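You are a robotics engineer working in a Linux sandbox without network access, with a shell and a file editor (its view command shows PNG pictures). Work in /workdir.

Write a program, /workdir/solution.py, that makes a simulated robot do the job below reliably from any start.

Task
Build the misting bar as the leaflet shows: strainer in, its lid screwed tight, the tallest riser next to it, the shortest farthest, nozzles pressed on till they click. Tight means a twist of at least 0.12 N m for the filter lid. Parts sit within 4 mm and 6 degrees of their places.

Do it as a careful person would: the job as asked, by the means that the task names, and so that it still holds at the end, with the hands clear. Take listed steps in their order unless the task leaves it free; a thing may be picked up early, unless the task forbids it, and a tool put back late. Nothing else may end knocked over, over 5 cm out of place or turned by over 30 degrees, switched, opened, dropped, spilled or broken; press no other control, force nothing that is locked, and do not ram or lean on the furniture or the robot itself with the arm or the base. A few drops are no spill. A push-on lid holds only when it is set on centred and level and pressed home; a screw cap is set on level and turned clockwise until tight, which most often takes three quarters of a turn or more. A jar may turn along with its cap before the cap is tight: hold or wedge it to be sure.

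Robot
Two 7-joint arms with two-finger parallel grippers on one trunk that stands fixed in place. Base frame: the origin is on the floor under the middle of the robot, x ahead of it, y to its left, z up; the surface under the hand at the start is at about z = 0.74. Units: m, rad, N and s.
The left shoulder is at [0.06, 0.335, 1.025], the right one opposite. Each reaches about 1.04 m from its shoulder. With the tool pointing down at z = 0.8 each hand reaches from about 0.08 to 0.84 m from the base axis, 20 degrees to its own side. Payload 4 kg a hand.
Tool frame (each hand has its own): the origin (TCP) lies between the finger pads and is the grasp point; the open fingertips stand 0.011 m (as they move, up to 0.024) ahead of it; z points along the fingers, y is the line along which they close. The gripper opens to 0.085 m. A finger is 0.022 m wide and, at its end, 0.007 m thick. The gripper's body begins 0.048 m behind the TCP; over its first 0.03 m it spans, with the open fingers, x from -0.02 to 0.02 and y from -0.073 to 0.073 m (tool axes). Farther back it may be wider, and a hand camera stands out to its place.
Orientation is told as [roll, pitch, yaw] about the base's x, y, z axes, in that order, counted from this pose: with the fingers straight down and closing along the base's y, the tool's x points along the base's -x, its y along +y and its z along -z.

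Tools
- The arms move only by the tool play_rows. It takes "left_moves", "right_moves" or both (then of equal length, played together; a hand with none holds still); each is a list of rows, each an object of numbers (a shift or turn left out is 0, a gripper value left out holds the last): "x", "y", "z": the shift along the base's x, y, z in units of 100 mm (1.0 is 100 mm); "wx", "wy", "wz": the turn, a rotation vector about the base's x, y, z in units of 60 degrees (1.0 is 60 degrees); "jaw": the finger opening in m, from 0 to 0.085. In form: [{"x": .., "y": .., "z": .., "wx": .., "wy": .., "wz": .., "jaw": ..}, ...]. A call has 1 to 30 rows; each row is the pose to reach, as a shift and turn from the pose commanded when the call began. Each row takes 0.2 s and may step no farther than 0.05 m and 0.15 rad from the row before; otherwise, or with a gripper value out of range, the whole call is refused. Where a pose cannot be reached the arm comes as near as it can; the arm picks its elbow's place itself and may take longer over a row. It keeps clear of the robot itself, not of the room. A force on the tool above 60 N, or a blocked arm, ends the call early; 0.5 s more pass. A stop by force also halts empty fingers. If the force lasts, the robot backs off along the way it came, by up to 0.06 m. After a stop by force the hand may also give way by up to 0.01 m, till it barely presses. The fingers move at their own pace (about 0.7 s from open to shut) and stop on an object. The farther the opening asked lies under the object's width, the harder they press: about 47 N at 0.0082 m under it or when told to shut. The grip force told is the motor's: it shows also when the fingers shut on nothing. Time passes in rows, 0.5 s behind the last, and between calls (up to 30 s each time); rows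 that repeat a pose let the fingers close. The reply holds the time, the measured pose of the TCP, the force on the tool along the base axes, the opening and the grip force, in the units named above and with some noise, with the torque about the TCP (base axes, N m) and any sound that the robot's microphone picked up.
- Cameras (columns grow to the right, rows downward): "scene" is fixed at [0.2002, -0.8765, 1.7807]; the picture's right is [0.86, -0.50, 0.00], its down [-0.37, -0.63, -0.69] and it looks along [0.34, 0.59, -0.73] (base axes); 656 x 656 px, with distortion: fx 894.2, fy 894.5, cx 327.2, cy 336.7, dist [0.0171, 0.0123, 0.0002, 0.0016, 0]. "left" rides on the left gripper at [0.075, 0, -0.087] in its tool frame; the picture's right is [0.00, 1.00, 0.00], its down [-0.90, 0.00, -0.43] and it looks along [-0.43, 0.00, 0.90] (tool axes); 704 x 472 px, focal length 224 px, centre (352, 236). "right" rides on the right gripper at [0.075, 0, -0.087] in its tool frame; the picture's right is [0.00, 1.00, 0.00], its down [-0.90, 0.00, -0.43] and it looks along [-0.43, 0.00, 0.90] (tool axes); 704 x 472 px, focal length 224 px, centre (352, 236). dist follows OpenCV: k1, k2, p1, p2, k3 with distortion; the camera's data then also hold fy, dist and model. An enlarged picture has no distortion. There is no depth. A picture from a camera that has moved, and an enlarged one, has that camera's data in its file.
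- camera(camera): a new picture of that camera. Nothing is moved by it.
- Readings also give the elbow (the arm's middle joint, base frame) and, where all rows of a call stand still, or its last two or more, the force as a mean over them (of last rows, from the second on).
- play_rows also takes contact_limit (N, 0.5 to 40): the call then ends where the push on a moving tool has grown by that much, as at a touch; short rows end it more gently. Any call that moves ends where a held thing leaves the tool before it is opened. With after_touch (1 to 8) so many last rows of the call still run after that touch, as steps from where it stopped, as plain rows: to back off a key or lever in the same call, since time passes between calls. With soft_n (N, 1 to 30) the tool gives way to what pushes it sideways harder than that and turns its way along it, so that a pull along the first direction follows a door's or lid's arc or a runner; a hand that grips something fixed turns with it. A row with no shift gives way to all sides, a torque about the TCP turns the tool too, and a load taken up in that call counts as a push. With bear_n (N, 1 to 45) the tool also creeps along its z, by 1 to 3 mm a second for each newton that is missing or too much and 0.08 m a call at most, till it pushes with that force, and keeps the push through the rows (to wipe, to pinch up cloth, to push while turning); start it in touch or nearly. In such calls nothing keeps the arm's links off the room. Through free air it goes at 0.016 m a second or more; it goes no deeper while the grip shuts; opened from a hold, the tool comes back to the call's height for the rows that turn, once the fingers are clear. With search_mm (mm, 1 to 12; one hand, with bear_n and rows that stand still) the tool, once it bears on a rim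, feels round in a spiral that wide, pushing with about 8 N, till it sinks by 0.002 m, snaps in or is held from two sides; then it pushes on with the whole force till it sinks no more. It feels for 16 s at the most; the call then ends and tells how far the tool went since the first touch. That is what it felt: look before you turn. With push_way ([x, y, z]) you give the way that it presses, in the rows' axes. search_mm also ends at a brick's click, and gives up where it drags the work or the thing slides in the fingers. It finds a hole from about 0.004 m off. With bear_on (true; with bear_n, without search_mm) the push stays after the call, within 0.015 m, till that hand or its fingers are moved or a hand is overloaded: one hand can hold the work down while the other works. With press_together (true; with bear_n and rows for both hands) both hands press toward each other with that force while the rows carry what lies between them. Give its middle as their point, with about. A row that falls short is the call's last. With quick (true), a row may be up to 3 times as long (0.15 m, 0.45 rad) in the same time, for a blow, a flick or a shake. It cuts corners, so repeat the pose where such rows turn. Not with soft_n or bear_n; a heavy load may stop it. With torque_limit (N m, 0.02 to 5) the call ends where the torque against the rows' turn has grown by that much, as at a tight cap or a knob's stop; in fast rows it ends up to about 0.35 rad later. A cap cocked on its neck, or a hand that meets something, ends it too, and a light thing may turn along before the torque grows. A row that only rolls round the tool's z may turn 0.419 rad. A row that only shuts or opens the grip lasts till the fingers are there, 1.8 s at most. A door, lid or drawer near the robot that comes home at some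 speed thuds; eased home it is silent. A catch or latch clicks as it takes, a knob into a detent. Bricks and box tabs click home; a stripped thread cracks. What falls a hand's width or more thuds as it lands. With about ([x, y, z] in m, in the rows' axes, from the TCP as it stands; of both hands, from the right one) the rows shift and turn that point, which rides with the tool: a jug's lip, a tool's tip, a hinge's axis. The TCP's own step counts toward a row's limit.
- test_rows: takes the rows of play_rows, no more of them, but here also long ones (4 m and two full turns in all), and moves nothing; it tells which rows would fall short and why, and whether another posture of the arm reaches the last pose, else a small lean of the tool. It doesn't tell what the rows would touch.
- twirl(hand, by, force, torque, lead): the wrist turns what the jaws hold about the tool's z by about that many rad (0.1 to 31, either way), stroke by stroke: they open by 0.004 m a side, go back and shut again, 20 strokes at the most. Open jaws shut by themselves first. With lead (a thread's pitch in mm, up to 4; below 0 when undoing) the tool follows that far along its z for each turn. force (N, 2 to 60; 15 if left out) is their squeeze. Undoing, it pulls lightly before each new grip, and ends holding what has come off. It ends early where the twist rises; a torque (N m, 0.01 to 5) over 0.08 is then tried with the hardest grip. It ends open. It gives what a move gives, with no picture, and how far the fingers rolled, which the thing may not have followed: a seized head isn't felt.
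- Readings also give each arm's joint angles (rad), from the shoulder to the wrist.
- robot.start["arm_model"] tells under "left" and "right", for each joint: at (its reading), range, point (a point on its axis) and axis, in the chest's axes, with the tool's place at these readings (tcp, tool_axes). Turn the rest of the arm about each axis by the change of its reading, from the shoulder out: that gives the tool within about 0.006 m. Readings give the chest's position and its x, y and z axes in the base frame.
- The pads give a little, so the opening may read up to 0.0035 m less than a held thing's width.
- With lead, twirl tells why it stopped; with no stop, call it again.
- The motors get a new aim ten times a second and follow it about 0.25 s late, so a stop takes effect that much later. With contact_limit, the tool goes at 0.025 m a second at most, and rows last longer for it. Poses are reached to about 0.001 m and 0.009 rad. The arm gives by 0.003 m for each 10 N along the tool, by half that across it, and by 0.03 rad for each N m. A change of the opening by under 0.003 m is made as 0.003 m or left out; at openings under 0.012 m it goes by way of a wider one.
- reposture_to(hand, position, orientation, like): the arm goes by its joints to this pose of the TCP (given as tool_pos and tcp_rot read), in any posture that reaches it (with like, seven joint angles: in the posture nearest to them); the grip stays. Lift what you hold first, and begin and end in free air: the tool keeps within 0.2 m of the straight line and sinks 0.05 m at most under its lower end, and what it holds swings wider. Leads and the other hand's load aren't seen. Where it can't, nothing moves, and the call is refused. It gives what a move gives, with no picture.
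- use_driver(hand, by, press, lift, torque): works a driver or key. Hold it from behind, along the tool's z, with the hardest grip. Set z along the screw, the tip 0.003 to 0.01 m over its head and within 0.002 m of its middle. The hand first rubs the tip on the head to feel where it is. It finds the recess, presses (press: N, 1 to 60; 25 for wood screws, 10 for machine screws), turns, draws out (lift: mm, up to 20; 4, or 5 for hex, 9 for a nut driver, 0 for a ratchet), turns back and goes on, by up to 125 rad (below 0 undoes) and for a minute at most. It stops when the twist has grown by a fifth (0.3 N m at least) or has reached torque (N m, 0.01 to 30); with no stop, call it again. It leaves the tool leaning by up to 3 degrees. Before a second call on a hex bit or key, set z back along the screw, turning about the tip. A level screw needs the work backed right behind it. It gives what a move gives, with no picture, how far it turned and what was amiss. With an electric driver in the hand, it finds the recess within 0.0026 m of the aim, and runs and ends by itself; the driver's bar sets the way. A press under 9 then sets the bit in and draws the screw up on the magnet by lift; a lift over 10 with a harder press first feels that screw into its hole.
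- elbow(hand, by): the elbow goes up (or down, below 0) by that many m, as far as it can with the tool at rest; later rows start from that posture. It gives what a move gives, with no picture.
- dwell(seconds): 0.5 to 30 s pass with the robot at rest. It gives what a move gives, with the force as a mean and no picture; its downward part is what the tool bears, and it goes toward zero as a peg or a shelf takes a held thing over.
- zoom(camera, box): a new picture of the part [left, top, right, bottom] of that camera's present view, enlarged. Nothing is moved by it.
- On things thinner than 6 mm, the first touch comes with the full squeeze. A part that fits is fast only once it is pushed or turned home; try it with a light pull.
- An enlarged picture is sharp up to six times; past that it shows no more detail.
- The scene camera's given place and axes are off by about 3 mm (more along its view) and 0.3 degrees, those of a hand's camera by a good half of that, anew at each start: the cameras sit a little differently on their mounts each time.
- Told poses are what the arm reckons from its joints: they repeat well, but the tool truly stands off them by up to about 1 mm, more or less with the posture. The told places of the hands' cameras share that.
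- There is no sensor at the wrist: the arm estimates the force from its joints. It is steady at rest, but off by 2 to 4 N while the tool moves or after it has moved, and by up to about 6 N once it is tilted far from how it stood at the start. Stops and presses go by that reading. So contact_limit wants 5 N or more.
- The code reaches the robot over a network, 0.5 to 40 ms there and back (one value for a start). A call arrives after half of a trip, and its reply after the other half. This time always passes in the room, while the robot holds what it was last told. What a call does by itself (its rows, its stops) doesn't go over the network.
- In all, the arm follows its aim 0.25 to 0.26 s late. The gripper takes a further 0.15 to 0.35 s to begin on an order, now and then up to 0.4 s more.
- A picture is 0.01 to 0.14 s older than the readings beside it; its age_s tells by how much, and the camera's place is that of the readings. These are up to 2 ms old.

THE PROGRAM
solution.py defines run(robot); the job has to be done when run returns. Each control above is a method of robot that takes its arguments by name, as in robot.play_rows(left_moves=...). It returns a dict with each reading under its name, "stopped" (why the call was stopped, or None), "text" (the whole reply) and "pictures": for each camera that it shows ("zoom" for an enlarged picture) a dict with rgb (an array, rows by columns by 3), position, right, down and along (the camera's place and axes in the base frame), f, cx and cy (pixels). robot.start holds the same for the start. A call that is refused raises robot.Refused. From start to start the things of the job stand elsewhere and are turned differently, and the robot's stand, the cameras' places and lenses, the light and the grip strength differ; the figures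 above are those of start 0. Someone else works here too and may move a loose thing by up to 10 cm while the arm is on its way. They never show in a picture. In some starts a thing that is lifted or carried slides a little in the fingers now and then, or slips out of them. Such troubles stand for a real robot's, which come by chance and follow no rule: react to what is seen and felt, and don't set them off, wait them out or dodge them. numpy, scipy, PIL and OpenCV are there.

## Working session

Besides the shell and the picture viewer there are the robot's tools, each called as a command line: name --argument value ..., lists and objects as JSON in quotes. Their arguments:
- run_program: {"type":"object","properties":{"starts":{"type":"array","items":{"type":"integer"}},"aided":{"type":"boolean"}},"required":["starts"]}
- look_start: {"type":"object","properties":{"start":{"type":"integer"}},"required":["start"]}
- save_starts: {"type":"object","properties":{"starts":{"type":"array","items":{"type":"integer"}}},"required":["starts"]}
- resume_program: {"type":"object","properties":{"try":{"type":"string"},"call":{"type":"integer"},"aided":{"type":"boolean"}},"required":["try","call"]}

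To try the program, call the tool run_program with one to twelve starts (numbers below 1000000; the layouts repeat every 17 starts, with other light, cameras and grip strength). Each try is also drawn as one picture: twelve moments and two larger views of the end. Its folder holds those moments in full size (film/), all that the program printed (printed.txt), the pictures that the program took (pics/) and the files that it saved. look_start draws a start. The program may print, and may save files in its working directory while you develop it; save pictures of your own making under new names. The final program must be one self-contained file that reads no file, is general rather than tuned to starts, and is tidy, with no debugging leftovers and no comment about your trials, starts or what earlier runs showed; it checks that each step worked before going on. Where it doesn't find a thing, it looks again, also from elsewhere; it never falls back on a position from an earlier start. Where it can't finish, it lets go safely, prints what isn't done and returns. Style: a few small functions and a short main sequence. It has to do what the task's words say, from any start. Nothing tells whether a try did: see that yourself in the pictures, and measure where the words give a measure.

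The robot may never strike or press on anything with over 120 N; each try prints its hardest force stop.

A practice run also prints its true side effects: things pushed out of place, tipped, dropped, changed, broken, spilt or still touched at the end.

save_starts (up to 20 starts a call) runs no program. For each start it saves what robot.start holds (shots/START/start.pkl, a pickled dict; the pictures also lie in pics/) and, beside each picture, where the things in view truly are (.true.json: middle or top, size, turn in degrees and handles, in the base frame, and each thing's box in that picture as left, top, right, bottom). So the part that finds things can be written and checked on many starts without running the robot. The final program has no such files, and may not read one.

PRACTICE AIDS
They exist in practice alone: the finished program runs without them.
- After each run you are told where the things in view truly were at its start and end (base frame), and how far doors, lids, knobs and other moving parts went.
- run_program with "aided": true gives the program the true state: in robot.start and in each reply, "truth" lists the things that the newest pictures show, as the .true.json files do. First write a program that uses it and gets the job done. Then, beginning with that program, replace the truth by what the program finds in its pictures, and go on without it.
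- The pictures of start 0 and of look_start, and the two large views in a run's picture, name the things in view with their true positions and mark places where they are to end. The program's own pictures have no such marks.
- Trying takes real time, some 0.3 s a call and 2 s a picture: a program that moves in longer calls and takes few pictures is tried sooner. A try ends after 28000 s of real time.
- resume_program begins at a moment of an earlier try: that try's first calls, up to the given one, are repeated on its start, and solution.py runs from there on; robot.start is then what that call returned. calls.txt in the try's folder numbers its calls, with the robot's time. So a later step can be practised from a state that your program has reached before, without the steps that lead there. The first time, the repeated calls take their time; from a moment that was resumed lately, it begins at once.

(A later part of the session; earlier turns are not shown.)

```bash
cd /workdir; cat src/c_scene.py src/d_arm.py
```

```text
# ---------------------------------------------------------------- the bench

FOUND = 0.45                                # a fit that scores less has not found its part
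UPRIGHT = (0.02, 0.02, 2 * MM, 0.005)       # how loosely a guess is held, see fit
RESTING = (0.02, 0.02, 5 * MM, 0.3)
FREE = (0.02, 0.02, 0.02, 0.2)
AXES = [turn(a * Z) @ turn(tilt * Y) @ Z for tilt in np.linspace(0, np.pi, 9)
        for a in around(max(1, round(24 * np.sin(tilt))))]
YAWS = np.radians(np.arange(-20, 21))


def yaw_of(pose):
    return np.arctan2(pose.R[1, 0], pose.R[0, 0])


def grid_in(frame):
    """The cells of GRID as x and y in a level frame."""
    return np.moveaxis((GRID - frame.p[:2]) @ frame.R[:2, :2], -1, 0)


def nudged(part):
    return [part.shifted(4 * MM * (i * X + j * Y)) for i, j in product((0, -1, 1), repeat=2)]


def socketed(shape, foot):
    return Part(shape, foot, Z, hidden=shape.length - shape.crown)


class Bench:
    """What is known about the things on the table."""

    def __init__(self, pictures):
        score, self.board = next(match(pictures, "board", BOARD_Z, [(0, 0, 0.128, 0.328)], [(0, 0, 0.15, 0.35)], YAWS))
        if score < 0.4:
            raise Trouble("the board is not in sight")
        x, y = grid_in(self.board)
        self.on_board = (abs(x) < 0.1) & (abs(y) < 0.3)
        _, self.rack = max((next(match([picture], "light", RACK_Z, [(0, 0, 0.095, 0.02)], [(0, 0, 0.103, 0.028)],
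                                       [yaw_of(self.board)], self.on_board)) for picture in pictures),
                           key=lambda found: found[0])
        _, self.leaflet = next(match(pictures, "light", TABLE_Z, [(0.005, 0, 0.005, 0.21)], [(0, 0, 0.01, 0.225)],
                                     YAWS, (abs(x - 0.2) < 0.07) & (abs(y) < 0.25)))
        x, y = grid_in(self.leaflet)
        self.off_leaflet = (x < 0.005) | (abs(y) > 0.21 + x)
        self.manifold = self.board
        self.find_manifold(pictures)
        self.manifold = max((self.manifold, self.manifold @ Pose(0 * Z, turn(np.pi * Z))), key=lambda way: sum(
            np.nansum(p.sample(p.colours["brass"], way.place(np.linspace([[0, 0.125, 0.02]], [[0, 0.15, 0.02]]))))
            for p in pictures))
        self.loose, self.built, self.failed_grasps = [], {}, []

    def find_manifold(self, pictures):
        """Finds the two bright strips of the manifold's plate."""
        strips, surround = ([(side * x, 0, u, v) for side in (-1, 1)]
                            for x, u, v in ((0.035, 0.01, 0.1515), (0.045, 0.02, 0.165)))
        score, plate = next(match(pictures, "light", BOARD_Z + 2 * MM, strips, surround,
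                                  yaw_of(self.manifold) + 1.5 * YAWS, self.on_board))
        if score > 0.35:
            self.manifold = plate

    def socket(self, y):
        return self.manifold.place([0, y, SOCKET_Z - self.manifold.p[2]])

    def host(self, seat):
        return socketed(seat.host, self.socket(seat.y))

    def seated(self, seat):
        return Part(seat.shape, self.socket(seat.y) + (seat.rim - self.built.get(seat, seat.depth)) * Z, Z)

    def solids(self, without=()):
        """Everything that a hand can run into."""
        leaning = self.leaflet @ Pose(0 * Z, turn(0.45 * Y))
        fixed = [block(self.board, (-0.7, -1.5, -0.2), (0.7, 1.5, TABLE_Z - BOARD_Z)),
                 block(self.board, (-0.129, -0.329, -0.1), (0.129, 0.329, 0)),
                 block(self.rack, (-0.095, -0.02, -0.1), (0.095, 0.02, 0)),
                 block(leaning, (0, -0.213, -0.05), (0.2, 0.213, 0.3)),
                 block(self.manifold, (-0.045, -0.152, -0.1), (0.045, 0.152, 0.001)),
                 block(self.manifold, (-0.018, -0.152, -0.1), (0.018, 0.152, 0.038)),
                 Solid(Pose(self.socket(BOWL_Y), self.manifold.R), (0.025, 0.023))]
        parts = [socketed(BOWL, self.socket(BOWL_Y))] + [socketed(PORT, self.socket(y)) for y in PORT_YS]
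        parts += [self.seated(seat) for seat in self.built] + self.loose
        return fixed + [part.solid for part in parts if part not in without]

    def floor(self, points):
        """The height of what loose parts lie on at these points."""
        return np.where((abs(self.board.local(points)[..., :2]) < [0.126, 0.326]).all(-1), BOARD_Z, TABLE_Z)

    def settle(self, part, eye):
        """Puts a part level and on the floor, where that is within the doubt of one look."""
        for axis in (Z, unit(part.axis * [1, 1, 0])):
            if angle(part.axis, axis) < 0.1:
                part = part.turned(turn(swing(part.axis, axis)), part.middle)
        sight, points = part.middle - eye, part.surface()
        gap = (points[:, 2] - self.floor(points)).min()
        return part.shifted(sight * gap / -sight[2]) if gap < 0.035 * -sight[2] else part

    def resting(self, shape, eye, spot, axis):
        """A guess: the part rests on the floor with this axis, its telling colour in line with the spot."""
        part, sight = Part(shape, spot - np.mean(shape.bands[0][1:3]) * MM * axis, axis), spot - eye
        for _ in range(2):
            part = part.shifted(sight * (part.surface()[:, 2].min() - self.floor(part.middle)) / -sight[2])
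        return part

    def look_at(self, arm, shape, spot):
        """Works out how a coloured part lies whose telling colour shows at the spot."""
        guesses = [self.resting(shape, arm.eye, spot, axis) for axis in AXES]
        return self.settle(locate(guesses, [arm.zoom(guesses)], RESTING), arm.eye)

    def look_again(self, arm, part):
        """Finds a loose part anew, near where it was."""
        if part.shape.bands:
            return self.look_at(arm, part.shape, part.at(np.mean(part.shape.bands[0][1:3]) * MM))
        found = locate(nudged(part), [arm.zoom([part])], UPRIGHT if part.hidden > 0 else RESTING)
        return found if part.hidden > 0 else self.settle(found, arm.eye)

    def find_coloured(self, arm, picture, shape):
        size = 0.9 * shape.radius
        spots = match([picture], shape.bands[0][0], 0.77, [(0, 0, size, size)], [(0, 0, 2 * size, 2 * size)],
                      where=self.off_leaflet, apart=2 * size)
        built = [self.seated(seat).solid for seat in self.built if seat.shape is shape]
        for _, spot in takewhile(lambda found: found[0] > 0.25, islice(spots, 8)):
            if clearance(np.linspace(spot.p, picture.eye, 100), built) > 4 * MM:
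                yield self.look_at(arm, shape, spot.p)

    def find_racked(self, arm, shapes):
        for x in (-0.06, 0, 0.06):
            guesses = [socketed(shape, self.rack.place([x, 0, -0.024])) for shape in shapes]
            picture = arm.zoom(guesses)
            yield max((locate(nudged(guess), [picture], UPRIGHT) for guess in guesses), key=lambda part: part.score)

    def find_fallen(self, arm, picture, shape):
        half = shape.length / 2
        spots = match([picture], "grey", 0.754, [(0, 0, half, 0.007)], [(0, 0, half + 0.01, 0.016)],
                      around(72)[:36], self.off_leaflet, apart=0.03)
        for _, spot in takewhile(lambda found: found[0] > 0.2, islice(spots, 4)):
            sight = spot.p - picture.eye
            middle = spot.p + sight * (spot.p[2] - self.floor(spot.p) - shape.radius) / -sight[2]
            guesses = [Part(shape, middle + (slide - half) * axis, axis)
                       for slide in (0, 0.005, -0.005, 0.01, -0.01) for axis in (spot.R[:, 0], -spot.R[:, 0])]
            yield self.settle(locate(guesses, [arm.zoom(guesses)], RESTING), picture.eye)

    def survey(self, arm, wanted):
        """Finds the manifold and the loose parts in the arm's present view. `wanted` lists the shapes to expect."""
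        picture, self.loose = arm.look(), []
        self.find_manifold([picture])
        risers = [shape for shape in RISERS if shape in wanted]
        if risers:
            self.note(self.find_racked(arm, risers), wanted)
        for shape in dict.fromkeys(wanted):
            if shape.bands:
                self.note(self.find_coloured(arm, picture, shape), wanted)
            elif shape is wanted[0] and not self.having(shape):
                self.note(self.find_fallen(arm, picture, shape), wanted)

    def note(self, parts, wanted):
        for part in sorted(parts, key=lambda p: -p.score):
            if (part.score > FOUND and len(self.having(part.shape)) < wanted.count(part.shape)
                    and clearance(part.middle, [other.solid for other in self.loose]) > 0):
                self.loose.append(part)

    def having(self, shape):
        return [part for part in self.loose if part.shape is shape]


# ---------------------------------------------------------------- the arms

DOWNWARD = np.diag([-1.0, 1.0, -1.0])           # the tool's axes at roll, pitch and yaw 0
OVERVIEW = turn(-0.26 * Y) @ turn(np.pi * Z) @ DOWNWARD     # the camera looks straight down
EASY_JOINTS = [0.3, 0.3, 0.3, 1.55, 0, 1.07, 0]


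def fingertip(gap):
    """How far ahead of the TCP the fingertips stand at this opening."""
    return np.sqrt(0.057 ** 2 - (gap / 2 - 0.0055) ** 2) - 0.0327


@cache
def hand_points(gap_mm):
    """Points on the hand, its camera and the wrist, in the tool frame."""
    h, t = gap_mm / 2, fingertip(gap_mm * MM) / MM
    boxes = [((-11, h, t - 37), (11, h + 7, t), 4), ((-7.5, h + 7, t - 40), (7.5, h + 13, t - 6), 5),
             ((-13.5, h, t - 55), (13.5, h + 30, t - 40), 8), ((-18, h, t - 72), (18, min(h + 42, 73), t - 55), 10),
             ((-20, 0, -95), (20, 73, -48), 11), ((-62, 0, -122), (-35, 15, -80), 11),
             ((60, 0, -115), (100, 16, -80), 11), ((38, 0, -162), (80, 47, -136), 14),
             ((-38, 0, -340), (38, 38, -95), 14)]
    points = np.array([point for low, high, step in boxes
                       for point in product(*(np.linspace(a, b, int((b - a) / step) + 2) for a, b in zip(low, high)))
                       if point[0] in (low[0], high[0]) or point[1] == high[1] or point[2] in (low[2], high[2])])
    return np.vstack([points, points * [1, -1, 1]]) * MM


def glide(start, end, step=0.04, far_way=False):
    """Poses along a straight line, no farther apart than rows may be, the wrist rolling the near or the far way."""
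    lean = swing(start.R[:, 2], end.R[:, 2])
    roll = Rotation.from_matrix((turn(lean) @ start.R).T @ end.R).as_rotvec()[2]
    roll -= far_way * np.copysign(2 * np.pi, roll)
    count = int(max(np.linalg.norm(end.p - start.p) / step, np.hypot(np.linalg.norm(lean), roll) / 0.12)) + 1
    return [Pose(start.p + u * (end.p - start.p), turn(u * lean) @ start.R @ turn(u * roll * Z))
            for u in np.arange(1, count + 1) / count]


def backed(pose, distance):
    return pose + -distance * pose.R[:, 2]


class Arm:
    def __init__(self, robot, side, readings):
        self.robot, self.side, self.readings = robot, side, readings
        self.sign = 1 if side == "left" else -1
        self.shoulder = np.array([0.06, 0.335 * self.sign, 1.025])
        self.held = None        # the part in the hand, in the tool frame
        self.clicked = False
        picture = self.look()
        self.mount = self.pose.inverse() @ Pose(picture.eye, picture.axes.T)
        self.focal, self.size = picture.f, np.array(picture.rgb.shape[1::-1])

    def reading(self, name):
        return np.array(self.readings[f"{self.side}_{name}"])

    @property
    def pose(self):
        return Pose(self.reading("tool_pos"), Rotation.from_euler("xyz", self.reading("tcp_rot")).as_matrix() @ DOWNWARD)

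    @property
    def eye(self):
        return self.pose.place(self.mount.p)

    @property
    def load(self):
        """The part in the hand, in the base frame."""
        return self.held and self.held.moved(self.pose)

    def look(self):
        return Picture(self.robot.camera(camera=self.side)["pictures"][self.side])

    def zoom(self, parts, past_load=False):
        """An enlarged picture round these parts."""
        points = np.vstack([part.surface(part.hidden) for part in parts])
        local = (self.pose @ self.mount).local(points)
        depth = local[:, 2:].clip(0.02)
        where, margin = self.focal * local[:, :2] / depth + self.size / 2, self.focal * 0.012 / depth.mean()
        low, high = (where.min(0) - margin).clip(0, self.size), (where.max(0) + margin).clip(0, self.size)
        half = np.maximum((high - low) / 2, 40)
        middle = ((low + high) / 2).clip(half, self.size - half)
        box = np.round([*(middle - half), *(middle + half)]).astype(int).tolist()
        return Picture(self.robot.zoom(camera=self.side, box=box)["pictures"]["zoom"], past_load and self.load or None)

    def act(self, control, **arguments):
        """Runs a control that moves the robot, and returns why it stopped, if it did."""
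        try:
            reply = getattr(self.robot, control)(**arguments)
        except self.robot.Refused as refusal:
            raise Trouble(f"{control} was refused: {refusal}") from refusal
        self.readings.update(reply)
        self.clicked |= any(sound in str(reply.get("heard")) for sound in ("snap", "click"))
        return reply["stopped"]

    def rows(self, path):
        """The path as rows from the present pose. Their turns run on past half a turn."""
        start, rows, last = self.pose, [], np.zeros(3)
        for pose in path:
            rotvec = Rotation.from_matrix(pose.R @ start.R.T).as_rotvec()
            last = min(rotvec, rotvec - 2 * np.pi * unit(rotvec), key=lambda r: np.linalg.norm(r - last))
            values = np.r_[(pose.p - start.p) / 0.1, last / (np.pi / 3)].tolist()
            rows.append(dict(zip(("x", "y", "z", "wx", "wy", "wz"), values)))
        return {f"{self.side}_moves": rows}

    def can_follow(self, path):
        samples = [path[i] for i in np.linspace(0, len(path) - 1, min(len(path), 30)).round().astype(int)]
        try:
            return "fall short" not in self.robot.test_rows(**self.rows(samples))["text"]
        except self.robot.Refused:
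            return False

    def follow(self, path):
        for first in range(0, len(path), 20):
            stopped = self.act("play_rows", **self.rows(path[first:first + 20]))
            if stopped:
                raise Trouble(f"the {self.side} arm stopped: {stopped}")
        if np.linalg.norm(self.pose.p - path[-1].p) > 0.01 or angle(self.pose.R[:, 2], path[-1].R[:, 2]) > 0.08:
            raise Trouble(f"the {self.side} arm fell short")

    def move(self, goal, step=0.03):
        self.follow(glide(self.pose, goal, step))

    def feel(self, goal, step):
        """Moves toward the goal till it touches something, and returns how far short it is."""
        path = glide(self.pose, goal, max(step, np.linalg.norm(goal.p - self.pose.p) / 29))
        self.act("play_rows", **self.rows(path), contact_limit=8)
        return np.linalg.norm(goal.p - self.pose.p)

    def push_down(self, force, way, unloaded):
        """Steps down till something clicks, the push has reached the force or the way is used up."""
        for _ in range(round(way / (1.2 * MM))):
            if self.clicked or self.reading("wrist_force")[2] - unloaded >= force:
                break
            if self.act("play_rows", **self.rows([self.pose + -1.2 * MM * Z])):
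                break

    def ease_off(self, unloaded):
        push = max(self.reading("wrist_force")[2] - unloaded, 0)
        self.act("play_rows", **self.rows([self.pose + 0.15 * MM * push * Z]))

    def set_jaw(self, opening):
        self.act("play_rows", **{f"{self.side}_moves": [{"jaw": float(min(opening, 0.085))}]})

    def holds(self):
        """Whether the fingers are stopped by something as wide as the part that they should hold."""
        return (self.held is not None and self.reading("grasp_force") > 5
                and self.reading("finger_gap") > max(2 * self.held.shape.radius - 4 * MM, self.held.shape.jaw + MM))

    def strain(self, pose):
        """How awkward a pose is: near the end of the arm's reach, or with the wrist rolled far."""
        wrist = backed(pose, 0.31).p - self.shoulder
        reach, easy = np.linalg.norm(wrist), (unit(wrist * [1, 1, 0]) + Z) @ pose.R
        stretch = max(reach - 0.65, 0.42 - reach, 0) / 0.07
        return np.inf if reach > 0.733 else stretch ** 2 + (np.arctan2(easy[1], easy[0]) / 2.2) ** 4
```

```bash
cd /workdir; cat src/e_plan.py src/f_job.py
```

```text
# ---------------------------------------------------------------- planning

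BITE = 6 * MM       # the fingertips reach this far past the middle of a grip
STANDOFF = 0.06     # the hand waits this far back from a grip
HOVER = 0.035       # and holds a part this high over its seat
SLANTS = {0: 0, 12: 0.1, 25: 0.1, -25: 0.6, 75: 0.2, 83: 0.05, 90: 0, 97: 0.2, 105: 0.8}     # degrees: cost


@dataclass(frozen=True, eq=False)
class Grasp:
    part: Part
    pose: Pose
    opening: float


def best_first(options, full_cost):
    """Yields the options, given as (least cost, option), by that cost plus the one that is slow to work out."""
    heap = [(cost, False, index, option) for index, (cost, option) in enumerate(options) if cost < np.inf]
    heapq.heapify(heap)
    while heap:
        cost, complete, index, option = heapq.heappop(heap)
        if complete:
            yield cost, option
        elif (more := full_cost(option)) < np.inf:
            heapq.heappush(heap, (cost + more, True, index, option))


def crowding(poses, gap, solids):
    """A cost for how close the hand comes to the solids in these poses; infinite if it would touch one."""
    points = np.vstack([pose.place(hand_points(round(gap / MM))) for pose in poses])
    gaps = np.array([solid.distance(points).min() for solid in solids])
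    return np.inf if gaps.min() < 0.8 * MM else (2 * ramp(gaps, 0.007, 0) ** 2).sum()


def route(arm, goal, solids, then=()):
    """The lowest clear path to the goal, if the arm can follow it and then go on through the further poses."""
    start, points = arm.pose, hand_points(round(arm.reading("finger_gap") / MM))
    if arm.held:
        points = np.vstack([points, arm.held.surface(), np.linspace(arm.held.foot, arm.held.at(arm.held.shape.length))])
    room = min(0.02, clearance(start.place(points), solids) - MM, clearance(goal.place(points), solids) - MM)
    for far_way in (False, True):
        for level in np.arange(min(start.p[2], goal.p[2]), 1.15, 0.025):
            over_start, over_goal = (pose + max(level - pose.p[2], 0) * Z for pose in (start, goal))
            across = glide(over_start, over_goal, 0.02, far_way)
            path = glide(start, over_start)[:-1] + [over_start] + across + glide(over_goal, goal)
            if all(clearance(pose.place(points), solids) >= room for pose in path[::-1]):
                if arm.can_follow(path + list(then)):
                    return path
                break
    return None


def first_route(arm, options, waypoints, solids):
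    """The first of the ranked options whose waypoints the arm can get to, and the path to the first of these."""
    for _, option in islice(options, 16):
        goal, *then = waypoints(option)
        if path := route(arm, goal, solids, then):
            return option, path
    return None, None


def grip_pose(point, x, z, shape):
    bite = min(BITE, shape.radius - 2.5 * MM)
    return Pose(point + z * (bite - fingertip(2 * shape.radius)), np.c_[x, np.cross(z, x), z])


def side_grip(part, height, slant, roll):
    """A grip across the part. At slant 0 the fingers point down its axis, at 90 its top is on the camera's side."""
    across, slant = part.frame.R @ turn(roll * Z) @ X, np.radians(slant)
    return grip_pose(part.at(height), np.sin(slant) * part.axis + np.cos(slant) * across,
                     np.sin(slant) * across - np.cos(slant) * part.axis, part.shape)


def upright_over(held, foot, heading):
    """The tool pose that holds the part upright with its foot here, the hand heading this way."""
    level = turn(swing(held.axis, Z))
    side = level[:, 1]
    rotation = turn((heading + np.pi / 2 - np.arctan2(-side[1], -side[0])) * Z) @ level
    return Pose(foot - rotation @ held.foot, rotation)


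def seat_waypoints(held, seat, host, heading):
    """From a first look at the host, over it, and down into the seat."""
    over = upright_over(held, host.at(seat.rim) + HOVER * Z, heading)
    return [over + -0.08 * turn(heading * Z) @ X, over, over + (4 * MM - HOVER - seat.depth) * Z]


def rank_headings(arm, held, seat, bench, solids):
    waypoints = {heading: seat_waypoints(held, seat, bench.host(seat), heading) for heading in around(36)}
    return best_first(((max(map(arm.strain, poses)), heading) for heading, poses in waypoints.items()),
                      lambda heading: crowding(waypoints[heading], 2 * held.shape.radius + 0.01, solids))


def seating_grips(arm, part, seat, bench):
    """Yields (cost, tool pose) for the grips from which the part can go straight to its seat."""
    solids = bench.solids(without=[part])
    level = np.arctan2(*(part.frame.R[2, 1::-1] * -1))
    for (rank, height), (slant, cost) in product(enumerate(part.shape.grips), SLANTS.items()):
        poses = [side_grip(part, height, slant, level + roll) for roll in around(60)]
        poses = [pose for pose in poses if pose.R[2, 2] < -0.6]
        if poses:
            placing, _ = next(rank_headings(arm, part.moved(poses[0].inverse()), seat, bench, solids), (np.inf, None))
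            yield from ((cost + 0.3 * rank + placing, pose) for pose in poses)


def shifting_grips(part):
    """Yields (cost, tool pose) for grips that are good enough to put a part down elsewhere, on its side if need be."""
    for yaw, pitch, tilt in product(around(48), (0, 0.12, -0.12, 0.75, -0.75), (0, 0.1, -0.1)):
        x, y, z = (turn(yaw * Z) @ turn(pitch * Y) @ turn(tilt * X) @ DOWNWARD).T
        if z @ part.axis < 0.8:
            skew = abs(np.sin(2 * angle(y, part.axis)))
            yield 3 * skew + abs(pitch) + 2 * abs(tilt), grip_pose(part.middle, x, z, part.shape)


def grasp_waypoints(grasp):
    return [backed(grasp.pose, STANDOFF), grasp.pose, grasp.pose + 0.035 * Z]


def plan_grasp(arm, bench, grips):
    """The best of the grips, given as {part: [(cost, tool pose)]}, that the arm can get to, and the path there."""
    options = []
    for part, poses in grips.items():
        for cost, pose in poses:
            width = 2 * abs(pose.local(part.surface())[:, 1]).max()
            cost += sum(2 for failed in bench.failed_grasps
                        if np.linalg.norm(failed.p - pose.p) < 0.015 and angle(failed.R[:, 0], pose.R[:, 0]) < 0.3)
            cost += max(map(arm.strain, grasp_waypoints(Grasp(part, pose, width))))
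            options += [(cost + extra, Grasp(part, pose, width + play))
                        for play, extra in ((0.016, 0), (0.01, 0.3), (0.006, 0.8)) if width + play < 0.085]
    others = {part: bench.solids(without=[part]) for part in grips}
    ranked = best_first(options, lambda grasp: crowding([grasp.pose, backed(grasp.pose, 0.02), backed(grasp.pose, 0.04)],
                                                        grasp.opening, others[grasp.part])
                        + crowding([grasp.pose], 0.085, [grasp.part.solid]))
    return first_route(arm, ranked, grasp_waypoints, bench.solids())


# ---------------------------------------------------------------- the job

VIEWS = [(0.55, 0.26), (0.58, 0.42), (0.6, 0.08), (0.38, 0.3)]      # x and y to the arm's own side
TRIES = 6
TORQUE = 0.3


class Job:
    def __init__(self, robot):
        readings = dict(robot.start)
        self.left, self.right = self.arms = Arm(robot, "left", readings), Arm(robot, "right", readings)
        self.bench = None
        self.todo = [STRAINER_SEAT, LID_SEAT, *RISER_SEATS, *NOZZLE_SEATS]

    def other(self, arm):
        return self.right if arm is self.left else self.left

    def go_high(self, arm, x, y):
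        """Brings the hand to a place high over the table, its camera looking down."""
        goal = Pose(np.array([x, y * arm.sign, 1.05]), OVERVIEW)
        if np.linalg.norm(arm.pose.p - goal.p) < 0.005 and angle(arm.pose.R[:, 0], goal.R[:, 0]) < 0.03:
            return
        path = self.bench and route(arm, goal, self.bench.solids())
        if path:
            arm.follow(path)
        if not path or abs(arm.reading("joint angles") - EASY_JOINTS)[2:].max() > 1.5:
            if arm.pose.p[2] < 0.99:
                arm.move(Pose(np.r_[arm.pose.p[:2] - 0.03 * X[:2], 1.0], arm.pose.R))
            arm.act("reposture_to", hand=arm.side, position=goal.p.tolist(), like=EASY_JOINTS,
                    orientation=Rotation.from_matrix(OVERVIEW @ DOWNWARD).as_euler("xyz").tolist())

    def park(self, arm):
        self.go_high(arm, 0.38, 0.42)

    def look_round(self):
        for arm in self.arms:
            self.go_high(arm, *VIEWS[0])
        self.bench = Bench([arm.look() for arm in self.arms])

    def search(self, seat):
        """Looks from one place after another till a part for the seat is found. Returns the arm that sees it."""
        wanted = [seat.shape] + [s.shape for s in self.todo if s is not seat and s not in self.bench.built]
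        arms = self.arms if self.bench.socket(seat.y)[1] > self.bench.board.p[1] + 0.05 else self.arms[::-1]
        for view, arm in product(VIEWS, arms):
            self.park(self.other(arm))
            self.go_high(arm, *view)
            arm.set_jaw(0.085)
            self.bench.survey(arm, wanted)
            if self.bench.having(seat.shape):
                return arm
        raise Trouble(f"no {seat.shape.name} is in sight")

    def take(self, arm, grasp, path):
        """Goes to the grasp, looks again, and lifts the part. Returns False if the part lies otherwise than planned."""
        self.park(self.other(arm))
        arm.follow(path)
        arm.set_jaw(grasp.opening)
        planned, part = grasp.part, self.bench.look_again(arm, grasp.part)
        if part.score < FOUND:
            raise Trouble(f"the {part.shape.name} is no longer where it was")
        self.bench.loose[self.bench.loose.index(planned)] = part
        rotation = turn(swing(planned.axis, part.axis))
        pose = Pose(part.middle + rotation @ (grasp.pose.p - planned.middle), rotation @ grasp.pose.R)
        waypoints = grasp_waypoints(replace(grasp, pose=pose))
        if (np.linalg.norm(part.middle - planned.middle) > 0.009 or angle(part.axis, planned.axis) > 0.12
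                or not arm.can_follow(waypoints)):
            return False
        arm.move(backed(pose, 0.045))
        if arm.feel(pose, 4 * MM) < 3 * MM:
            arm.set_jaw(part.shape.jaw)
            arm.held = part.moved(arm.pose.inverse())
        if not arm.holds():
            arm.held = None
            self.bench.failed_grasps.append(pose)
            arm.set_jaw(grasp.opening)
            arm.move(waypoints[0])
            raise Trouble(f"the fingers missed the {part.shape.name}")
        self.bench.loose.remove(part)
        arm.move(arm.pose + 0.035 * Z, 0.008)
        return True

    def fetch(self, seat):
        """Returns the arm that holds a part for the seat. A part that lies awkwardly is first put down in the open."""
        seer = self.search(seat)
        for _ in range(TRIES):
            for direct, arm in product((True, False), (seer, self.other(seer))):
                grasp, path = plan_grasp(arm, self.bench, {
                    part: list(seating_grips(arm, part, seat, self.bench) if direct else shifting_grips(part))
                    for part in self.bench.having(seat.shape)})
                if grasp:
                    break
            else:
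                raise Trouble(f"no hand can get at the {seat.shape.name}")
            if self.take(arm, grasp, path):
                if direct:
                    return arm
                self.set_down(arm)
                seer = self.search(seat)
        raise Trouble(f"the {seat.shape.name} could not be taken")

    def set_down(self, arm):
        """Puts what the hand holds on the table in front of the board, standing or lying, and lets go."""
        held, solids, gap = arm.held, self.bench.solids(), arm.reading("finger_gap") + 0.014
        up = held.axis if held.axis[2] < -0.7 and held.shape not in RISERS else unit(held.axis * held.axis[2] - Z)
        options = []
        for y, yaw in product((0.26, 0.2, 0.32, 0.14), around(24)):
            spot = np.array([self.bench.board.p[0] - 0.16 - held.shape.length / 2, y * arm.sign, TABLE_Z])
            rotation = turn(yaw * Z) @ turn(swing(up, Z))
            pose = Pose(spot - rotation @ held.middle * [1, 1, 0] - (held.surface() @ up).min() * Z, rotation)
            near = clearance(spot, [part.solid for part in self.bench.loose]) < 0.05 + held.shape.length / 2
            options.append((arm.strain(pose) + 5 * near, pose))
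        pose, path = first_route(arm, best_first(options, lambda pose: crowding([pose + 4 * MM * Z], gap, solids)),
                                 lambda pose: [pose + 0.04 * Z, pose], solids)
        if not path:
            raise Trouble(f"there is no way to put the {held.shape.name} down")
        arm.follow(path)
        arm.feel(pose, 2 * MM)
        self.let_go(arm)

    def let_go(self, arm):
        arm.set_jaw(arm.reading("finger_gap") + 0.011)
        arm.held = None
        arm.move(backed(arm.pose, 0.05), 0.01)

    def measure_held(self, arm):
        """Finds how the part really sits between the fingers."""
        if not arm.holds():
            raise Trouble(f"the {arm.held.shape.name} has slipped out")
        pose, load = arm.pose, replace(arm.load, hidden=-1.0)
        pivot = pose.place([0, 0, 0.012])
        slides = (0,) if load.shape.bands else (0, -4 * MM, 4 * MM, -8 * MM, 8 * MM, -12 * MM)
        step = min(0.15, 5 * MM / np.linalg.norm(load.foot - pivot))
        guesses = [load.shifted(slide * load.axis).turned(turn(k * step * pose.R[:, 1]), pivot)
                   for slide in slides for k in (0, 1, -1, 2, -2, 3, -3, 4, -4)]
        found = locate(guesses, [arm.zoom(guesses)], FREE)
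        if found.score < FOUND - 0.1:
            raise Trouble(f"the {load.shape.name} cannot be made out in the hand")
        held = found.moved(pose.inverse())
        arm.held = held.turned(turn(swing(held.axis, unit(held.axis * [1, 0, 1]))), held.foot)

    def present(self, arm, seat):
        """Carries the part over its seat. Returns the hand's heading and a picture of the host taken on the way."""
        bench, solids = self.bench, self.bench.solids()
        heading, path = first_route(arm, rank_headings(arm, arm.held, seat, bench, solids),
                                    lambda heading: seat_waypoints(arm.held, seat, bench.host(seat), heading), solids)
        if not path:
            raise Trouble(f"there is no way to bring the {seat.shape.name} to its seat")
        arm.follow(path)
        self.measure_held(arm)
        return heading, arm.zoom([bench.host(seat)], past_load=True)

    def insert(self, arm, seat):
        """Lines the part up with its host by sight and lowers it in. Returns the host as it was seen."""
        heading, first_look = self.present(arm, seat)
        host = locate(nudged(self.bench.host(seat)), [first_look], UPRIGHT)
        if host.score < FOUND - 0.1:
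            raise Trouble(f"the {seat.host.name} is not where it was")
        for along, across in (0, 0), (1.3, 0), (-1.3, 0), (0, 1.3), (0, -1.3), (2.6, 0), (-2.6, 0):
            arm.move(upright_over(arm.held, host.at(seat.rim) + HOVER * Z, heading))
            host = fit(host, [first_look, arm.zoom([host], past_load=True)], (0.02, 0.02, 4 * MM, 0.005))
            self.measure_held(arm)
            rim = host.at(seat.rim) + turn(heading * Z) @ [along * MM, across * MM, 0]
            arm.move(upright_over(arm.held, rim + 0.02 * Z, heading), 0.01)
            arm.move(arm.pose + (rim + 6 * MM * Z - arm.load.foot), 0.005)
            unloaded, arm.clicked = arm.reading("wrist_force")[2], False
            arm.feel(arm.pose + (rim - (seat.depth + 3 * MM) * Z - arm.load.foot), 2 * MM)
            depth = rim[2] - arm.load.foot[2]
            if depth > 3.5 * MM and arm.holds():
                arm.push_down(min(seat.force, 30), seat.depth - depth + 6 * MM, unloaded)
                arm.ease_off(unloaded)
                return host
            arm.move(arm.pose + 0.015 * Z, 0.008)
        raise Trouble(f"the {seat.shape.name} does not go in")

    def press(self, arm, point, force, without):
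        """Presses down on a point with the tips or the side of the shut fingers, and stays there."""
        solids = self.bench.solids()
        spots = (DOWNWARD, [0, 0, fingertip(0)]), (turn(-np.pi / 2 * Y) @ turn(np.pi * Z) @ DOWNWARD, [-0.011, 0, 0.014])
        poses = [Pose(point - turn(yaw * Z) @ axes @ spot, turn(yaw * Z) @ axes)
                 for axes, spot in spots for yaw in around(24)]
        ranked = best_first(((arm.strain(pose + 0.02 * Z), pose) for pose in poses),
                            lambda pose: crowding([pose + 7 * MM * Z], 0, solids))
        arm.set_jaw(0)
        pose, path = first_route(arm, ranked, lambda pose: [pose + 0.02 * Z, pose], solids)
        if not path:
            raise Trouble("there is no way to press there")
        arm.follow(path)
        unloaded, arm.clicked = arm.reading("wrist_force")[2], False
        arm.feel(pose + -5 * MM * Z, 2 * MM)
        arm.push_down(force, 0.018, unloaded)

    def standing_proud(self, arm, seat, host):
        """Looks at a part that has been put in. Returns it, and by how much it is too high."""
        hidden = seat.shape.length - seat.shape.crown if seat.host in (BOWL, PORT) else -1.0
        home = Part(seat.shape, host.at(seat.rim) - seat.depth * Z, Z, hidden)
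        guesses = [home.shifted(rise * MM * Z) for rise in (0, 4, 8, 12)]
        part = locate(guesses, [arm.zoom(guesses)], (2 * MM, 2 * MM, 0.01, 0.05))
        if part.score < FOUND - 0.1 or np.linalg.norm((part.middle - home.middle)[:2]) > 6 * MM or part.axis[2] < 0.99:
            raise Trouble(f"the {seat.shape.name} does not sit in its place")
        return part, part.middle[2] - home.middle[2]

    def install(self, seat):
        arm = self.fetch(seat)
        host = self.insert(arm, seat)
        self.let_go(arm)
        self.bench.built[seat] = seat.depth
        part, proud = self.standing_proud(arm, seat, host)
        if not arm.clicked and (proud > 3 * MM or seat.shape is NOZZLE):
            self.press(arm, part.at(part.shape.length), max(seat.force, 8), [])
            arm.move(arm.pose + 0.025 * Z)

    def tighten(self):
        bench, arm = self.bench, self.left
        self.park(arm)
        self.press(self.right, bench.socket(PORT_YS[-1]) + PORT.length * Z, 15, [])
        lid = bench.seated(LID_SEAT)
        arm.set_jaw(0.07)
        poses = [side_grip(lid, LID.grips[0], 0, roll) for roll in around(24)]
        pose, path = first_route(arm, best_first(((arm.strain(p), p) for p in poses), lambda p: 0),
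                                 lambda p: [backed(p, 0.045), p], bench.solids())
        arm.follow(path)
        seen = locate([lid], [arm.zoom([lid])], (0.02, 0.02, 4 * MM, 0.05))
        pose += (seen.middle - lid.middle) * [1, 1, 0]
        arm.move(backed(pose, 0.04))
        arm.feel(pose, 4 * MM)
        for _ in range(3):
            stopped = arm.act("twirl", hand=arm.side, by=25, force=25, torque=TORQUE, lead=3)
            if stopped:
                break
        bench.built[LID_SEAT] = LID_SEAT.depth + pose.p[2] - arm.pose.p[2]
        arm.move(arm.pose + 0.05 * Z)
        self.right.move(self.right.pose + 0.03 * Z)

    def recover(self):
        for arm in self.arms:
            if arm.holds():
                self.set_down(arm)
            arm.held = None

    def attempt(self, step, *arguments):
        for _ in range(TRIES):
            try:
                self.recover()
                return step(*arguments) or True
            except Trouble as trouble:
                print(f"Trouble: {trouble}")
        return False


def run(robot):
    job = Job(robot)
    job.look_round()
    for seat in job.todo:
        if not job.attempt(job.install, seat):
            print("Not done:", seat.name)
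            break
        if seat is LID_SEAT:
            job.attempt(job.tighten)
    for arm in job.arms:
        job.park(arm)
```

```bash
cd /workdir; cat dev/hook.py; cat dev/build.sh; cat dev/dbg.py dev/data.py dev/t_plan.py
```

```text
# ======== dev hooks
import time as _t, traceback as _tb, sys as _sys
from PIL import Image as _I
np.set_printoptions(precision=1, suppress=True, linewidth=220)
_S = {'n': 0, 'job': None, 'truth': None}
_LOG = open('log.txt', 'w')
def _log(*a):
    j = _S['job']; print(f"[{j.left.readings['clock'] if j and hasattr(j,'left') else 0:6.1f}]", *a, file=_LOG, flush=True)
def _mm(v): return (np.asarray(v) * 1e3).round(1)
def _ov(part, pics, tag):
    ims = []
    for p in pics:
        im = p.rgb.astype(np.uint8).copy(); u = p.project(outline(part, p)[0])
        for a in u: cv2.circle(im, (int(a[0]), int(a[1])), 1, (255, 255, 0), -1)
        u = p.project(part.surface(part.hidden)); c = (u.min(0) + u.max(0)) / 2; h = int(np.clip((u.max(0) - u.min(0)).max() * .75, 30, 400))
        ims.append(cv2.resize(cv2.getRectSubPix(im, (2 * h, 2 * h), (float(np.clip(c[0], 0, 703)), float(np.clip(c[1], 0, 471)))), (240, 240), interpolation=cv2.INTER_AREA))
    im = np.hstack(ims); _S['n'] += 1
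    cv2.putText(im, f"{_S['n']} {tag} {part.score:.2f}", (2, 14), 0, .5, (255, 255, 255), 1, cv2.LINE_AA)
    _I.fromarray(im).save(f"f{_S['n']:03d}_{tag}.jpg", quality=85)
def _vs(part):
    T = [t for t in _S['truth'] or [] if part.shape.name in t['name']]
    if not T: return ''
    mid = part.at(part.shape.length / 2); t = min(T, key=lambda t: np.linalg.norm(t['centre'] - mid))
    return f"err {_mm(mid - t['centre'])} tilt {t['tilt']}"
def _wrapfit(name):
    f = globals()[name]
    def g(a, pics, *r, **k):
        out = f(a, pics, *r, **k); who = _sys._getframe(1).f_code.co_name
        if who == '<genexpr>': who = _sys._getframe(2).f_code.co_name
        if who not in ('locate', '<listcomp>') and (who != 'find_racked' or out.score > .3):
            _ov(out, pics, who[:11]); _log(f"   fit#{_S['n']} {who} {out.shape.name} {out.score:.2f} foot {_mm(out.foot)} tilt {np.degrees(angle(out.axis, Z)):.1f}", _vs(out))
        return out
    globals()[name] = g
_wrapfit('locate'); _wrapfit('fit')
def _wrap(cls, name, show=None):
    f = getattr(cls, name)
    def g(self, *a, **k):
        if cls is Job: _S['job'] = self
        t0 = _t.process_time()
        if cls is Job and name not in ('go_high', 'measure_held'): _log(name, *[getattr(x, 'name', getattr(x, 'side', '')) for x in a])
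        out = f(self, *a, **k)
        if show: show(self, a, out)
        return out
    setattr(cls, name, g)
def _st(arm): return f"{arm.side} p {_mm(arm.pose.p)} q {' '.join('%.2f' % v for v in arm.reading('joint angles'))} F {arm.reading('wrist_force')} gap {_mm(arm.reading('finger_gap'))} gf {arm.reading('grasp_force')} elb {_mm(arm.reading('elbow')).round()}"
for _n in ('install', 'tighten', 'set_down', 'press', 'search', 'insert', 'look_round'): _wrap(Job, _n)
_wrap(Job, 'take', lambda s, a, o: _log('  took', o, _st(a[0]), 'opening', _mm(a[1].opening), 'tool tilt %.0f' % np.degrees(angle(a[1].pose.R[:, 2], -Z)), 'beta %.0f' % np.degrees(np.arctan2(a[1].pose.R[:, 0] @ a[1].part.axis, -a[1].pose.R[:, 2] @ a[1].part.axis))))
_wrap(Job, 'present', lambda s, a, o: _log('  presented heading %.0f' % np.degrees(o[0]), _st(a[0])))
_wrap(Job, 'measure_held', lambda s, a, o: _log('  held foot', _mm(a[0].held.foot), 'slant %.1f' % np.degrees(np.arctan2(a[0].held.axis[0], -a[0].held.axis[2]))))
_wrap(Job, 'standing_proud', lambda s, a, o: _log('  proud', _mm(o[1]), 'off', _mm(o[0].foot - a[2].foot)[:2]))
_wrap(Arm, 'feel', lambda s, a, o: _log('  feel short', _mm(o), 'lat', _mm(s.pose.p - a[0].p)[:2], 'F', s.reading('wrist_force'), 'stop' if s.readings['stopped'] else ''))
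_wrap(Arm, 'push_down', lambda s, a, o: _log('  pushed', _mm(s.pose.p), 'F', s.reading('wrist_force'), 'from', a[2], 'click', s.clicked))
def _acted(s, a, o):
    r = s.readings
    if a[0] != 'play_rows' or (o and 'as much as was asked' not in o) or r.pop('heard', None): _log('  act', a[0], o, _st(s), r['text'][-200:] if a[0] == 'twirl' else '', str(r['text'].split('heard')[1][:30]) if 'heard' in r['text'] else '')
_wrap(Arm, 'act', _acted)
def _tested(s, a, o):
    if not o: _log('  unreachable', s.side, _mm(a[0][-1].p), _S.get('text', '')[-150:])
_wrap(Arm, 'can_follow', _tested)
class _R:
    def __init__(s, r): s.r = r; s.Refused = r.Refused; s.start = r.start
    def __getattr__(s, n):
        def g(**k):
            o = getattr(s.r, n)(**k)
            if n in ('camera', 'zoom') and o.get('truth'): _S['truth'] = o['truth']
            if n == 'test_rows': _S['text'] = o['text']
            return o
        return g
_print = print
def print(*a, **k):
    if 'file' not in k: _log('>>', *a)
    _print(*a, **k)
_run = run
def run(robot):
    try: _run(_R(robot))
    except Exception: _log(_tb.format_exc()); raise
    _log('cpu', _t.process_time())
cd /workdir; cat src/*.py > solution.py; if [ -n "$1" ]; then cat dev/hook.py >> solution.py; [ -f "dev/$1.py" ] && cat dev/$1.py >> solution.py; fi; python3 -m pyflakes solution.py 2>/dev/null | head; python3 -c "import ast;ast.parse(open('solution.py').read())"; wc -l solution.py
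import sys,pickle,glob,json,time,numpy as np,cv2
from PIL import Image
sys.path.insert(0,'/workdir/dev')
from data import ov,sheet
np.set_printoptions(precision=3,suppress=True,linewidth=200)
def load(upto='z'):
    import types
    m=types.ModuleType('sol'); sys.modules['sol']=m
    exec(compile(''.join(open(f).read() for f in sorted(glob.glob('/workdir/src/*.py')) if f.split('/')[-1][0]<=upto),'sol','exec'),m.__dict__)
    return m
def overlay(S,pic,parts,crop=None,k=1,size=None):
    im=pic.rgb.astype(np.uint8).copy()
    if k!=1: im=cv2.resize(im,None,fx=k,fy=k,interpolation=cv2.INTER_CUBIC)
    U=[]
    for p in parts:
        u=pic.project(S.outline(p,pic)[0])*k; U.append(u)
        for a in u: cv2.circle(im,(int(a[0]),int(a[1])),1,(255,255,0),-1)
    if crop:
        u=np.vstack(U); c=(u.min(0)+u.max(0))/2; h=(u.max(0)-u.min(0)).max()/2*crop
        im=cv2.getRectSubPix(im,(int(2*h),int(2*h)),(float(c[0]),float(c[1])))
    if size: im=cv2.resize(im,(size,int(size*im.shape[0]/im.shape[1])),interpolation=cv2.INTER_AREA)
    return im
def label(im,t): cv2.putText(im,t,(2,12),0,.42,(255,255,255),1,cv2.LINE_AA); return im
def runpic(run,name):
    d=json.load(open(f'/workdir/runs/{run}/pics/{name}.json')); d['rgb']=np.array(Image.open(f'/workdir/runs/{run}/pics/{name}.png').convert('RGB')); return d
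import pickle,glob,numpy as np,cv2
from PIL import Image
def ov(s): return pickle.load(open(f'/workdir/runs/{"014" if s<9 else "015"}_start{s}/ov.pkl','rb'))
def sheet(ims,cols,w=None,out='/tmp/a.png'):
    ims=[np.asarray(i) for i in ims]
    ims=[np.dstack([np.clip(i*255,0,255).astype(np.uint8)]*3) if i.ndim==2 else i for i in ims]
    if w: ims=[cv2.resize(i,(w,int(i.shape[0]*w/i.shape[1])),interpolation=cv2.INTER_AREA) for i in ims]
    h=max(i.shape[0] for i in ims); w=max(i.shape[1] for i in ims)
    S=np.zeros((h*((len(ims)-1)//cols+1),w*cols,3),np.uint8)
    for k,i in enumerate(ims): S[k//cols*h:k//cols*h+i.shape[0],k%cols*w:k%cols*w+i.shape[1]]=i
    Image.fromarray(S).save(out)
import sys; sys.path.insert(0,'/workdir/dev')
from dbg import *
S=load('e')
class FA(S.Arm):
    def __init__(s,side,c):
        s.c=c; s.pic=S.Picture(c); s.side=side; s.sign=1 if side=='left' else -1; s.shoulder=np.array([.06,.335*s.sign,1.025]); s.held=None
        s.readings={side+'_tool_pos':[.55,.22 if side=='left' else -.3,1.05],side+'_tcp_rot':[0,.26,np.pi],side+'_finger_gap':.085}
    eye=property(lambda s:s.pic.eye)
    def look(s): return s.pic
    def can_follow(s,p): return True
    def zoom(s,parts):
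        u=s.pic.project(np.mean([p.middle for p in parts],0))
        z=min(s.c['zooms'],key=lambda z:np.linalg.norm(s.pic.project(np.array(z['truth']['centre']))-u))
        if np.linalg.norm(s.pic.project(np.array(z['truth']['centre']))-u)>30: return s.pic
        return S.Picture(z)
def desc(g):
    if g is None: return 'NONE'
    return f"b{np.degrees(np.arctan2(g.pose.R[:,0]@g.part.axis,-g.pose.R[:,2]@g.part.axis)):.0f} t{np.degrees(S.angle(g.pose.R[:,2],-S.Z)):.0f} o{g.opening*1e3:.0f}"
for s in map(int,sys.argv[1:] or range(17)):
    o=ov(s); L,R=FA('left',o['left']),FA('right',o['right']); B=S.Bench([L.pic,R.pic]); out=[]; t0=time.time()
    for A,seats in ((L,[S.STRAINER_SEAT,S.LID_SEAT]),(R,S.RISER_SEATS+S.NOZZLE_SEATS)):
        B.survey(A,[x.shape for x in seats])
        for seat in seats:
            H=B.having(seat.shape)
            if not H: out.append(seat.shape.name+' MISSING'); continue
            g,_=S.plan_grasp(A,B,{p:list(S.seating_grips(A,p,seat,B)) for p in H}); t=desc(g)
            if not g: g,_=S.plan_grasp(A,B,{p:list(S.shifting_grips(p)) for p in H}); t='SHIFT '+desc(g)+(f' skew{np.degrees(S.angle(g.pose.R[:,1],g.part.axis)):.0f}' if g else '')
            out.append(f'{seat.shape.name[:2]} {H[0].score:.2f} {t}'); B.loose.remove(g.part if g else H[0]); B.built[seat]=seat.depth
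    print(s,'|'.join(out),round(time.time()-t0),flush=True)
```

```bash
cd /workdir; sh dev/build.sh dbg
```

```text
1200 solution.py
```

run_program --starts '[0]' --aided true

```text
start 0: the program ran to its end; ended at 487 s after 530 calls; force stops 0; side effects: none; picture: runs/016_start0/film.png
truly, at the start (base frame, m): strainer middle [0.568, 0.234, 0.778], turned -95.0 degrees; tall riser middle [0.63, -0.267, 0.827], turned -90.0 degrees; medium riser middle [0.69, -0.267, 0.812], turned -90.0 degrees; short riser middle [0.57, -0.267, 0.797], turned -90.0 degrees; filter lid middle [0.748, 0.211, 0.769], turned -97.0 degrees; mist nozzle middle [0.559, -0.342, 0.762], turned 116.0 degrees; mist nozzle middle [0.645, -0.319, 0.762], turned -79.0 degrees; mist nozzle middle [0.685, -0.408, 0.75], turned -82.0 degrees; mist manifold middle [0.63, -0.05, 0.789], turned -90.0 degrees; green potting board middle [0.62, -0.052, 0.76], turned -90.0 degrees
truly, at the end (base frame, m): strainer middle [0.63, 0.044, 0.815], turned -114.0 degrees; tall riser middle [0.63, -0.267, 0.827], turned -90.0 degrees; medium riser middle [0.69, -0.267, 0.812], turned -90.0 degrees; short riser middle [0.57, -0.267, 0.797], turned -90.0 degrees; filter lid middle [0.748, 0.211, 0.769], turned -97.0 degrees; mist nozzle middle [0.561, -0.341, 0.762], turned 26.0 degrees; mist nozzle middle [0.647, -0.319, 0.762], turned 10.0 degrees; mist nozzle middle [0.685, -0.408, 0.75], turned -82.0 degrees
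Trouble: the left arm stopped: stopped in row 13 (left hand): the arm was blocked; the commanded pose is now the measured one
Trouble: no strainer is in sight
Trouble: no strainer is in sight
Trouble: no strainer is in sight
Trouble: no strainer is in sight
Trouble: no strainer is in sight
Not done: strainer in the bowl
```

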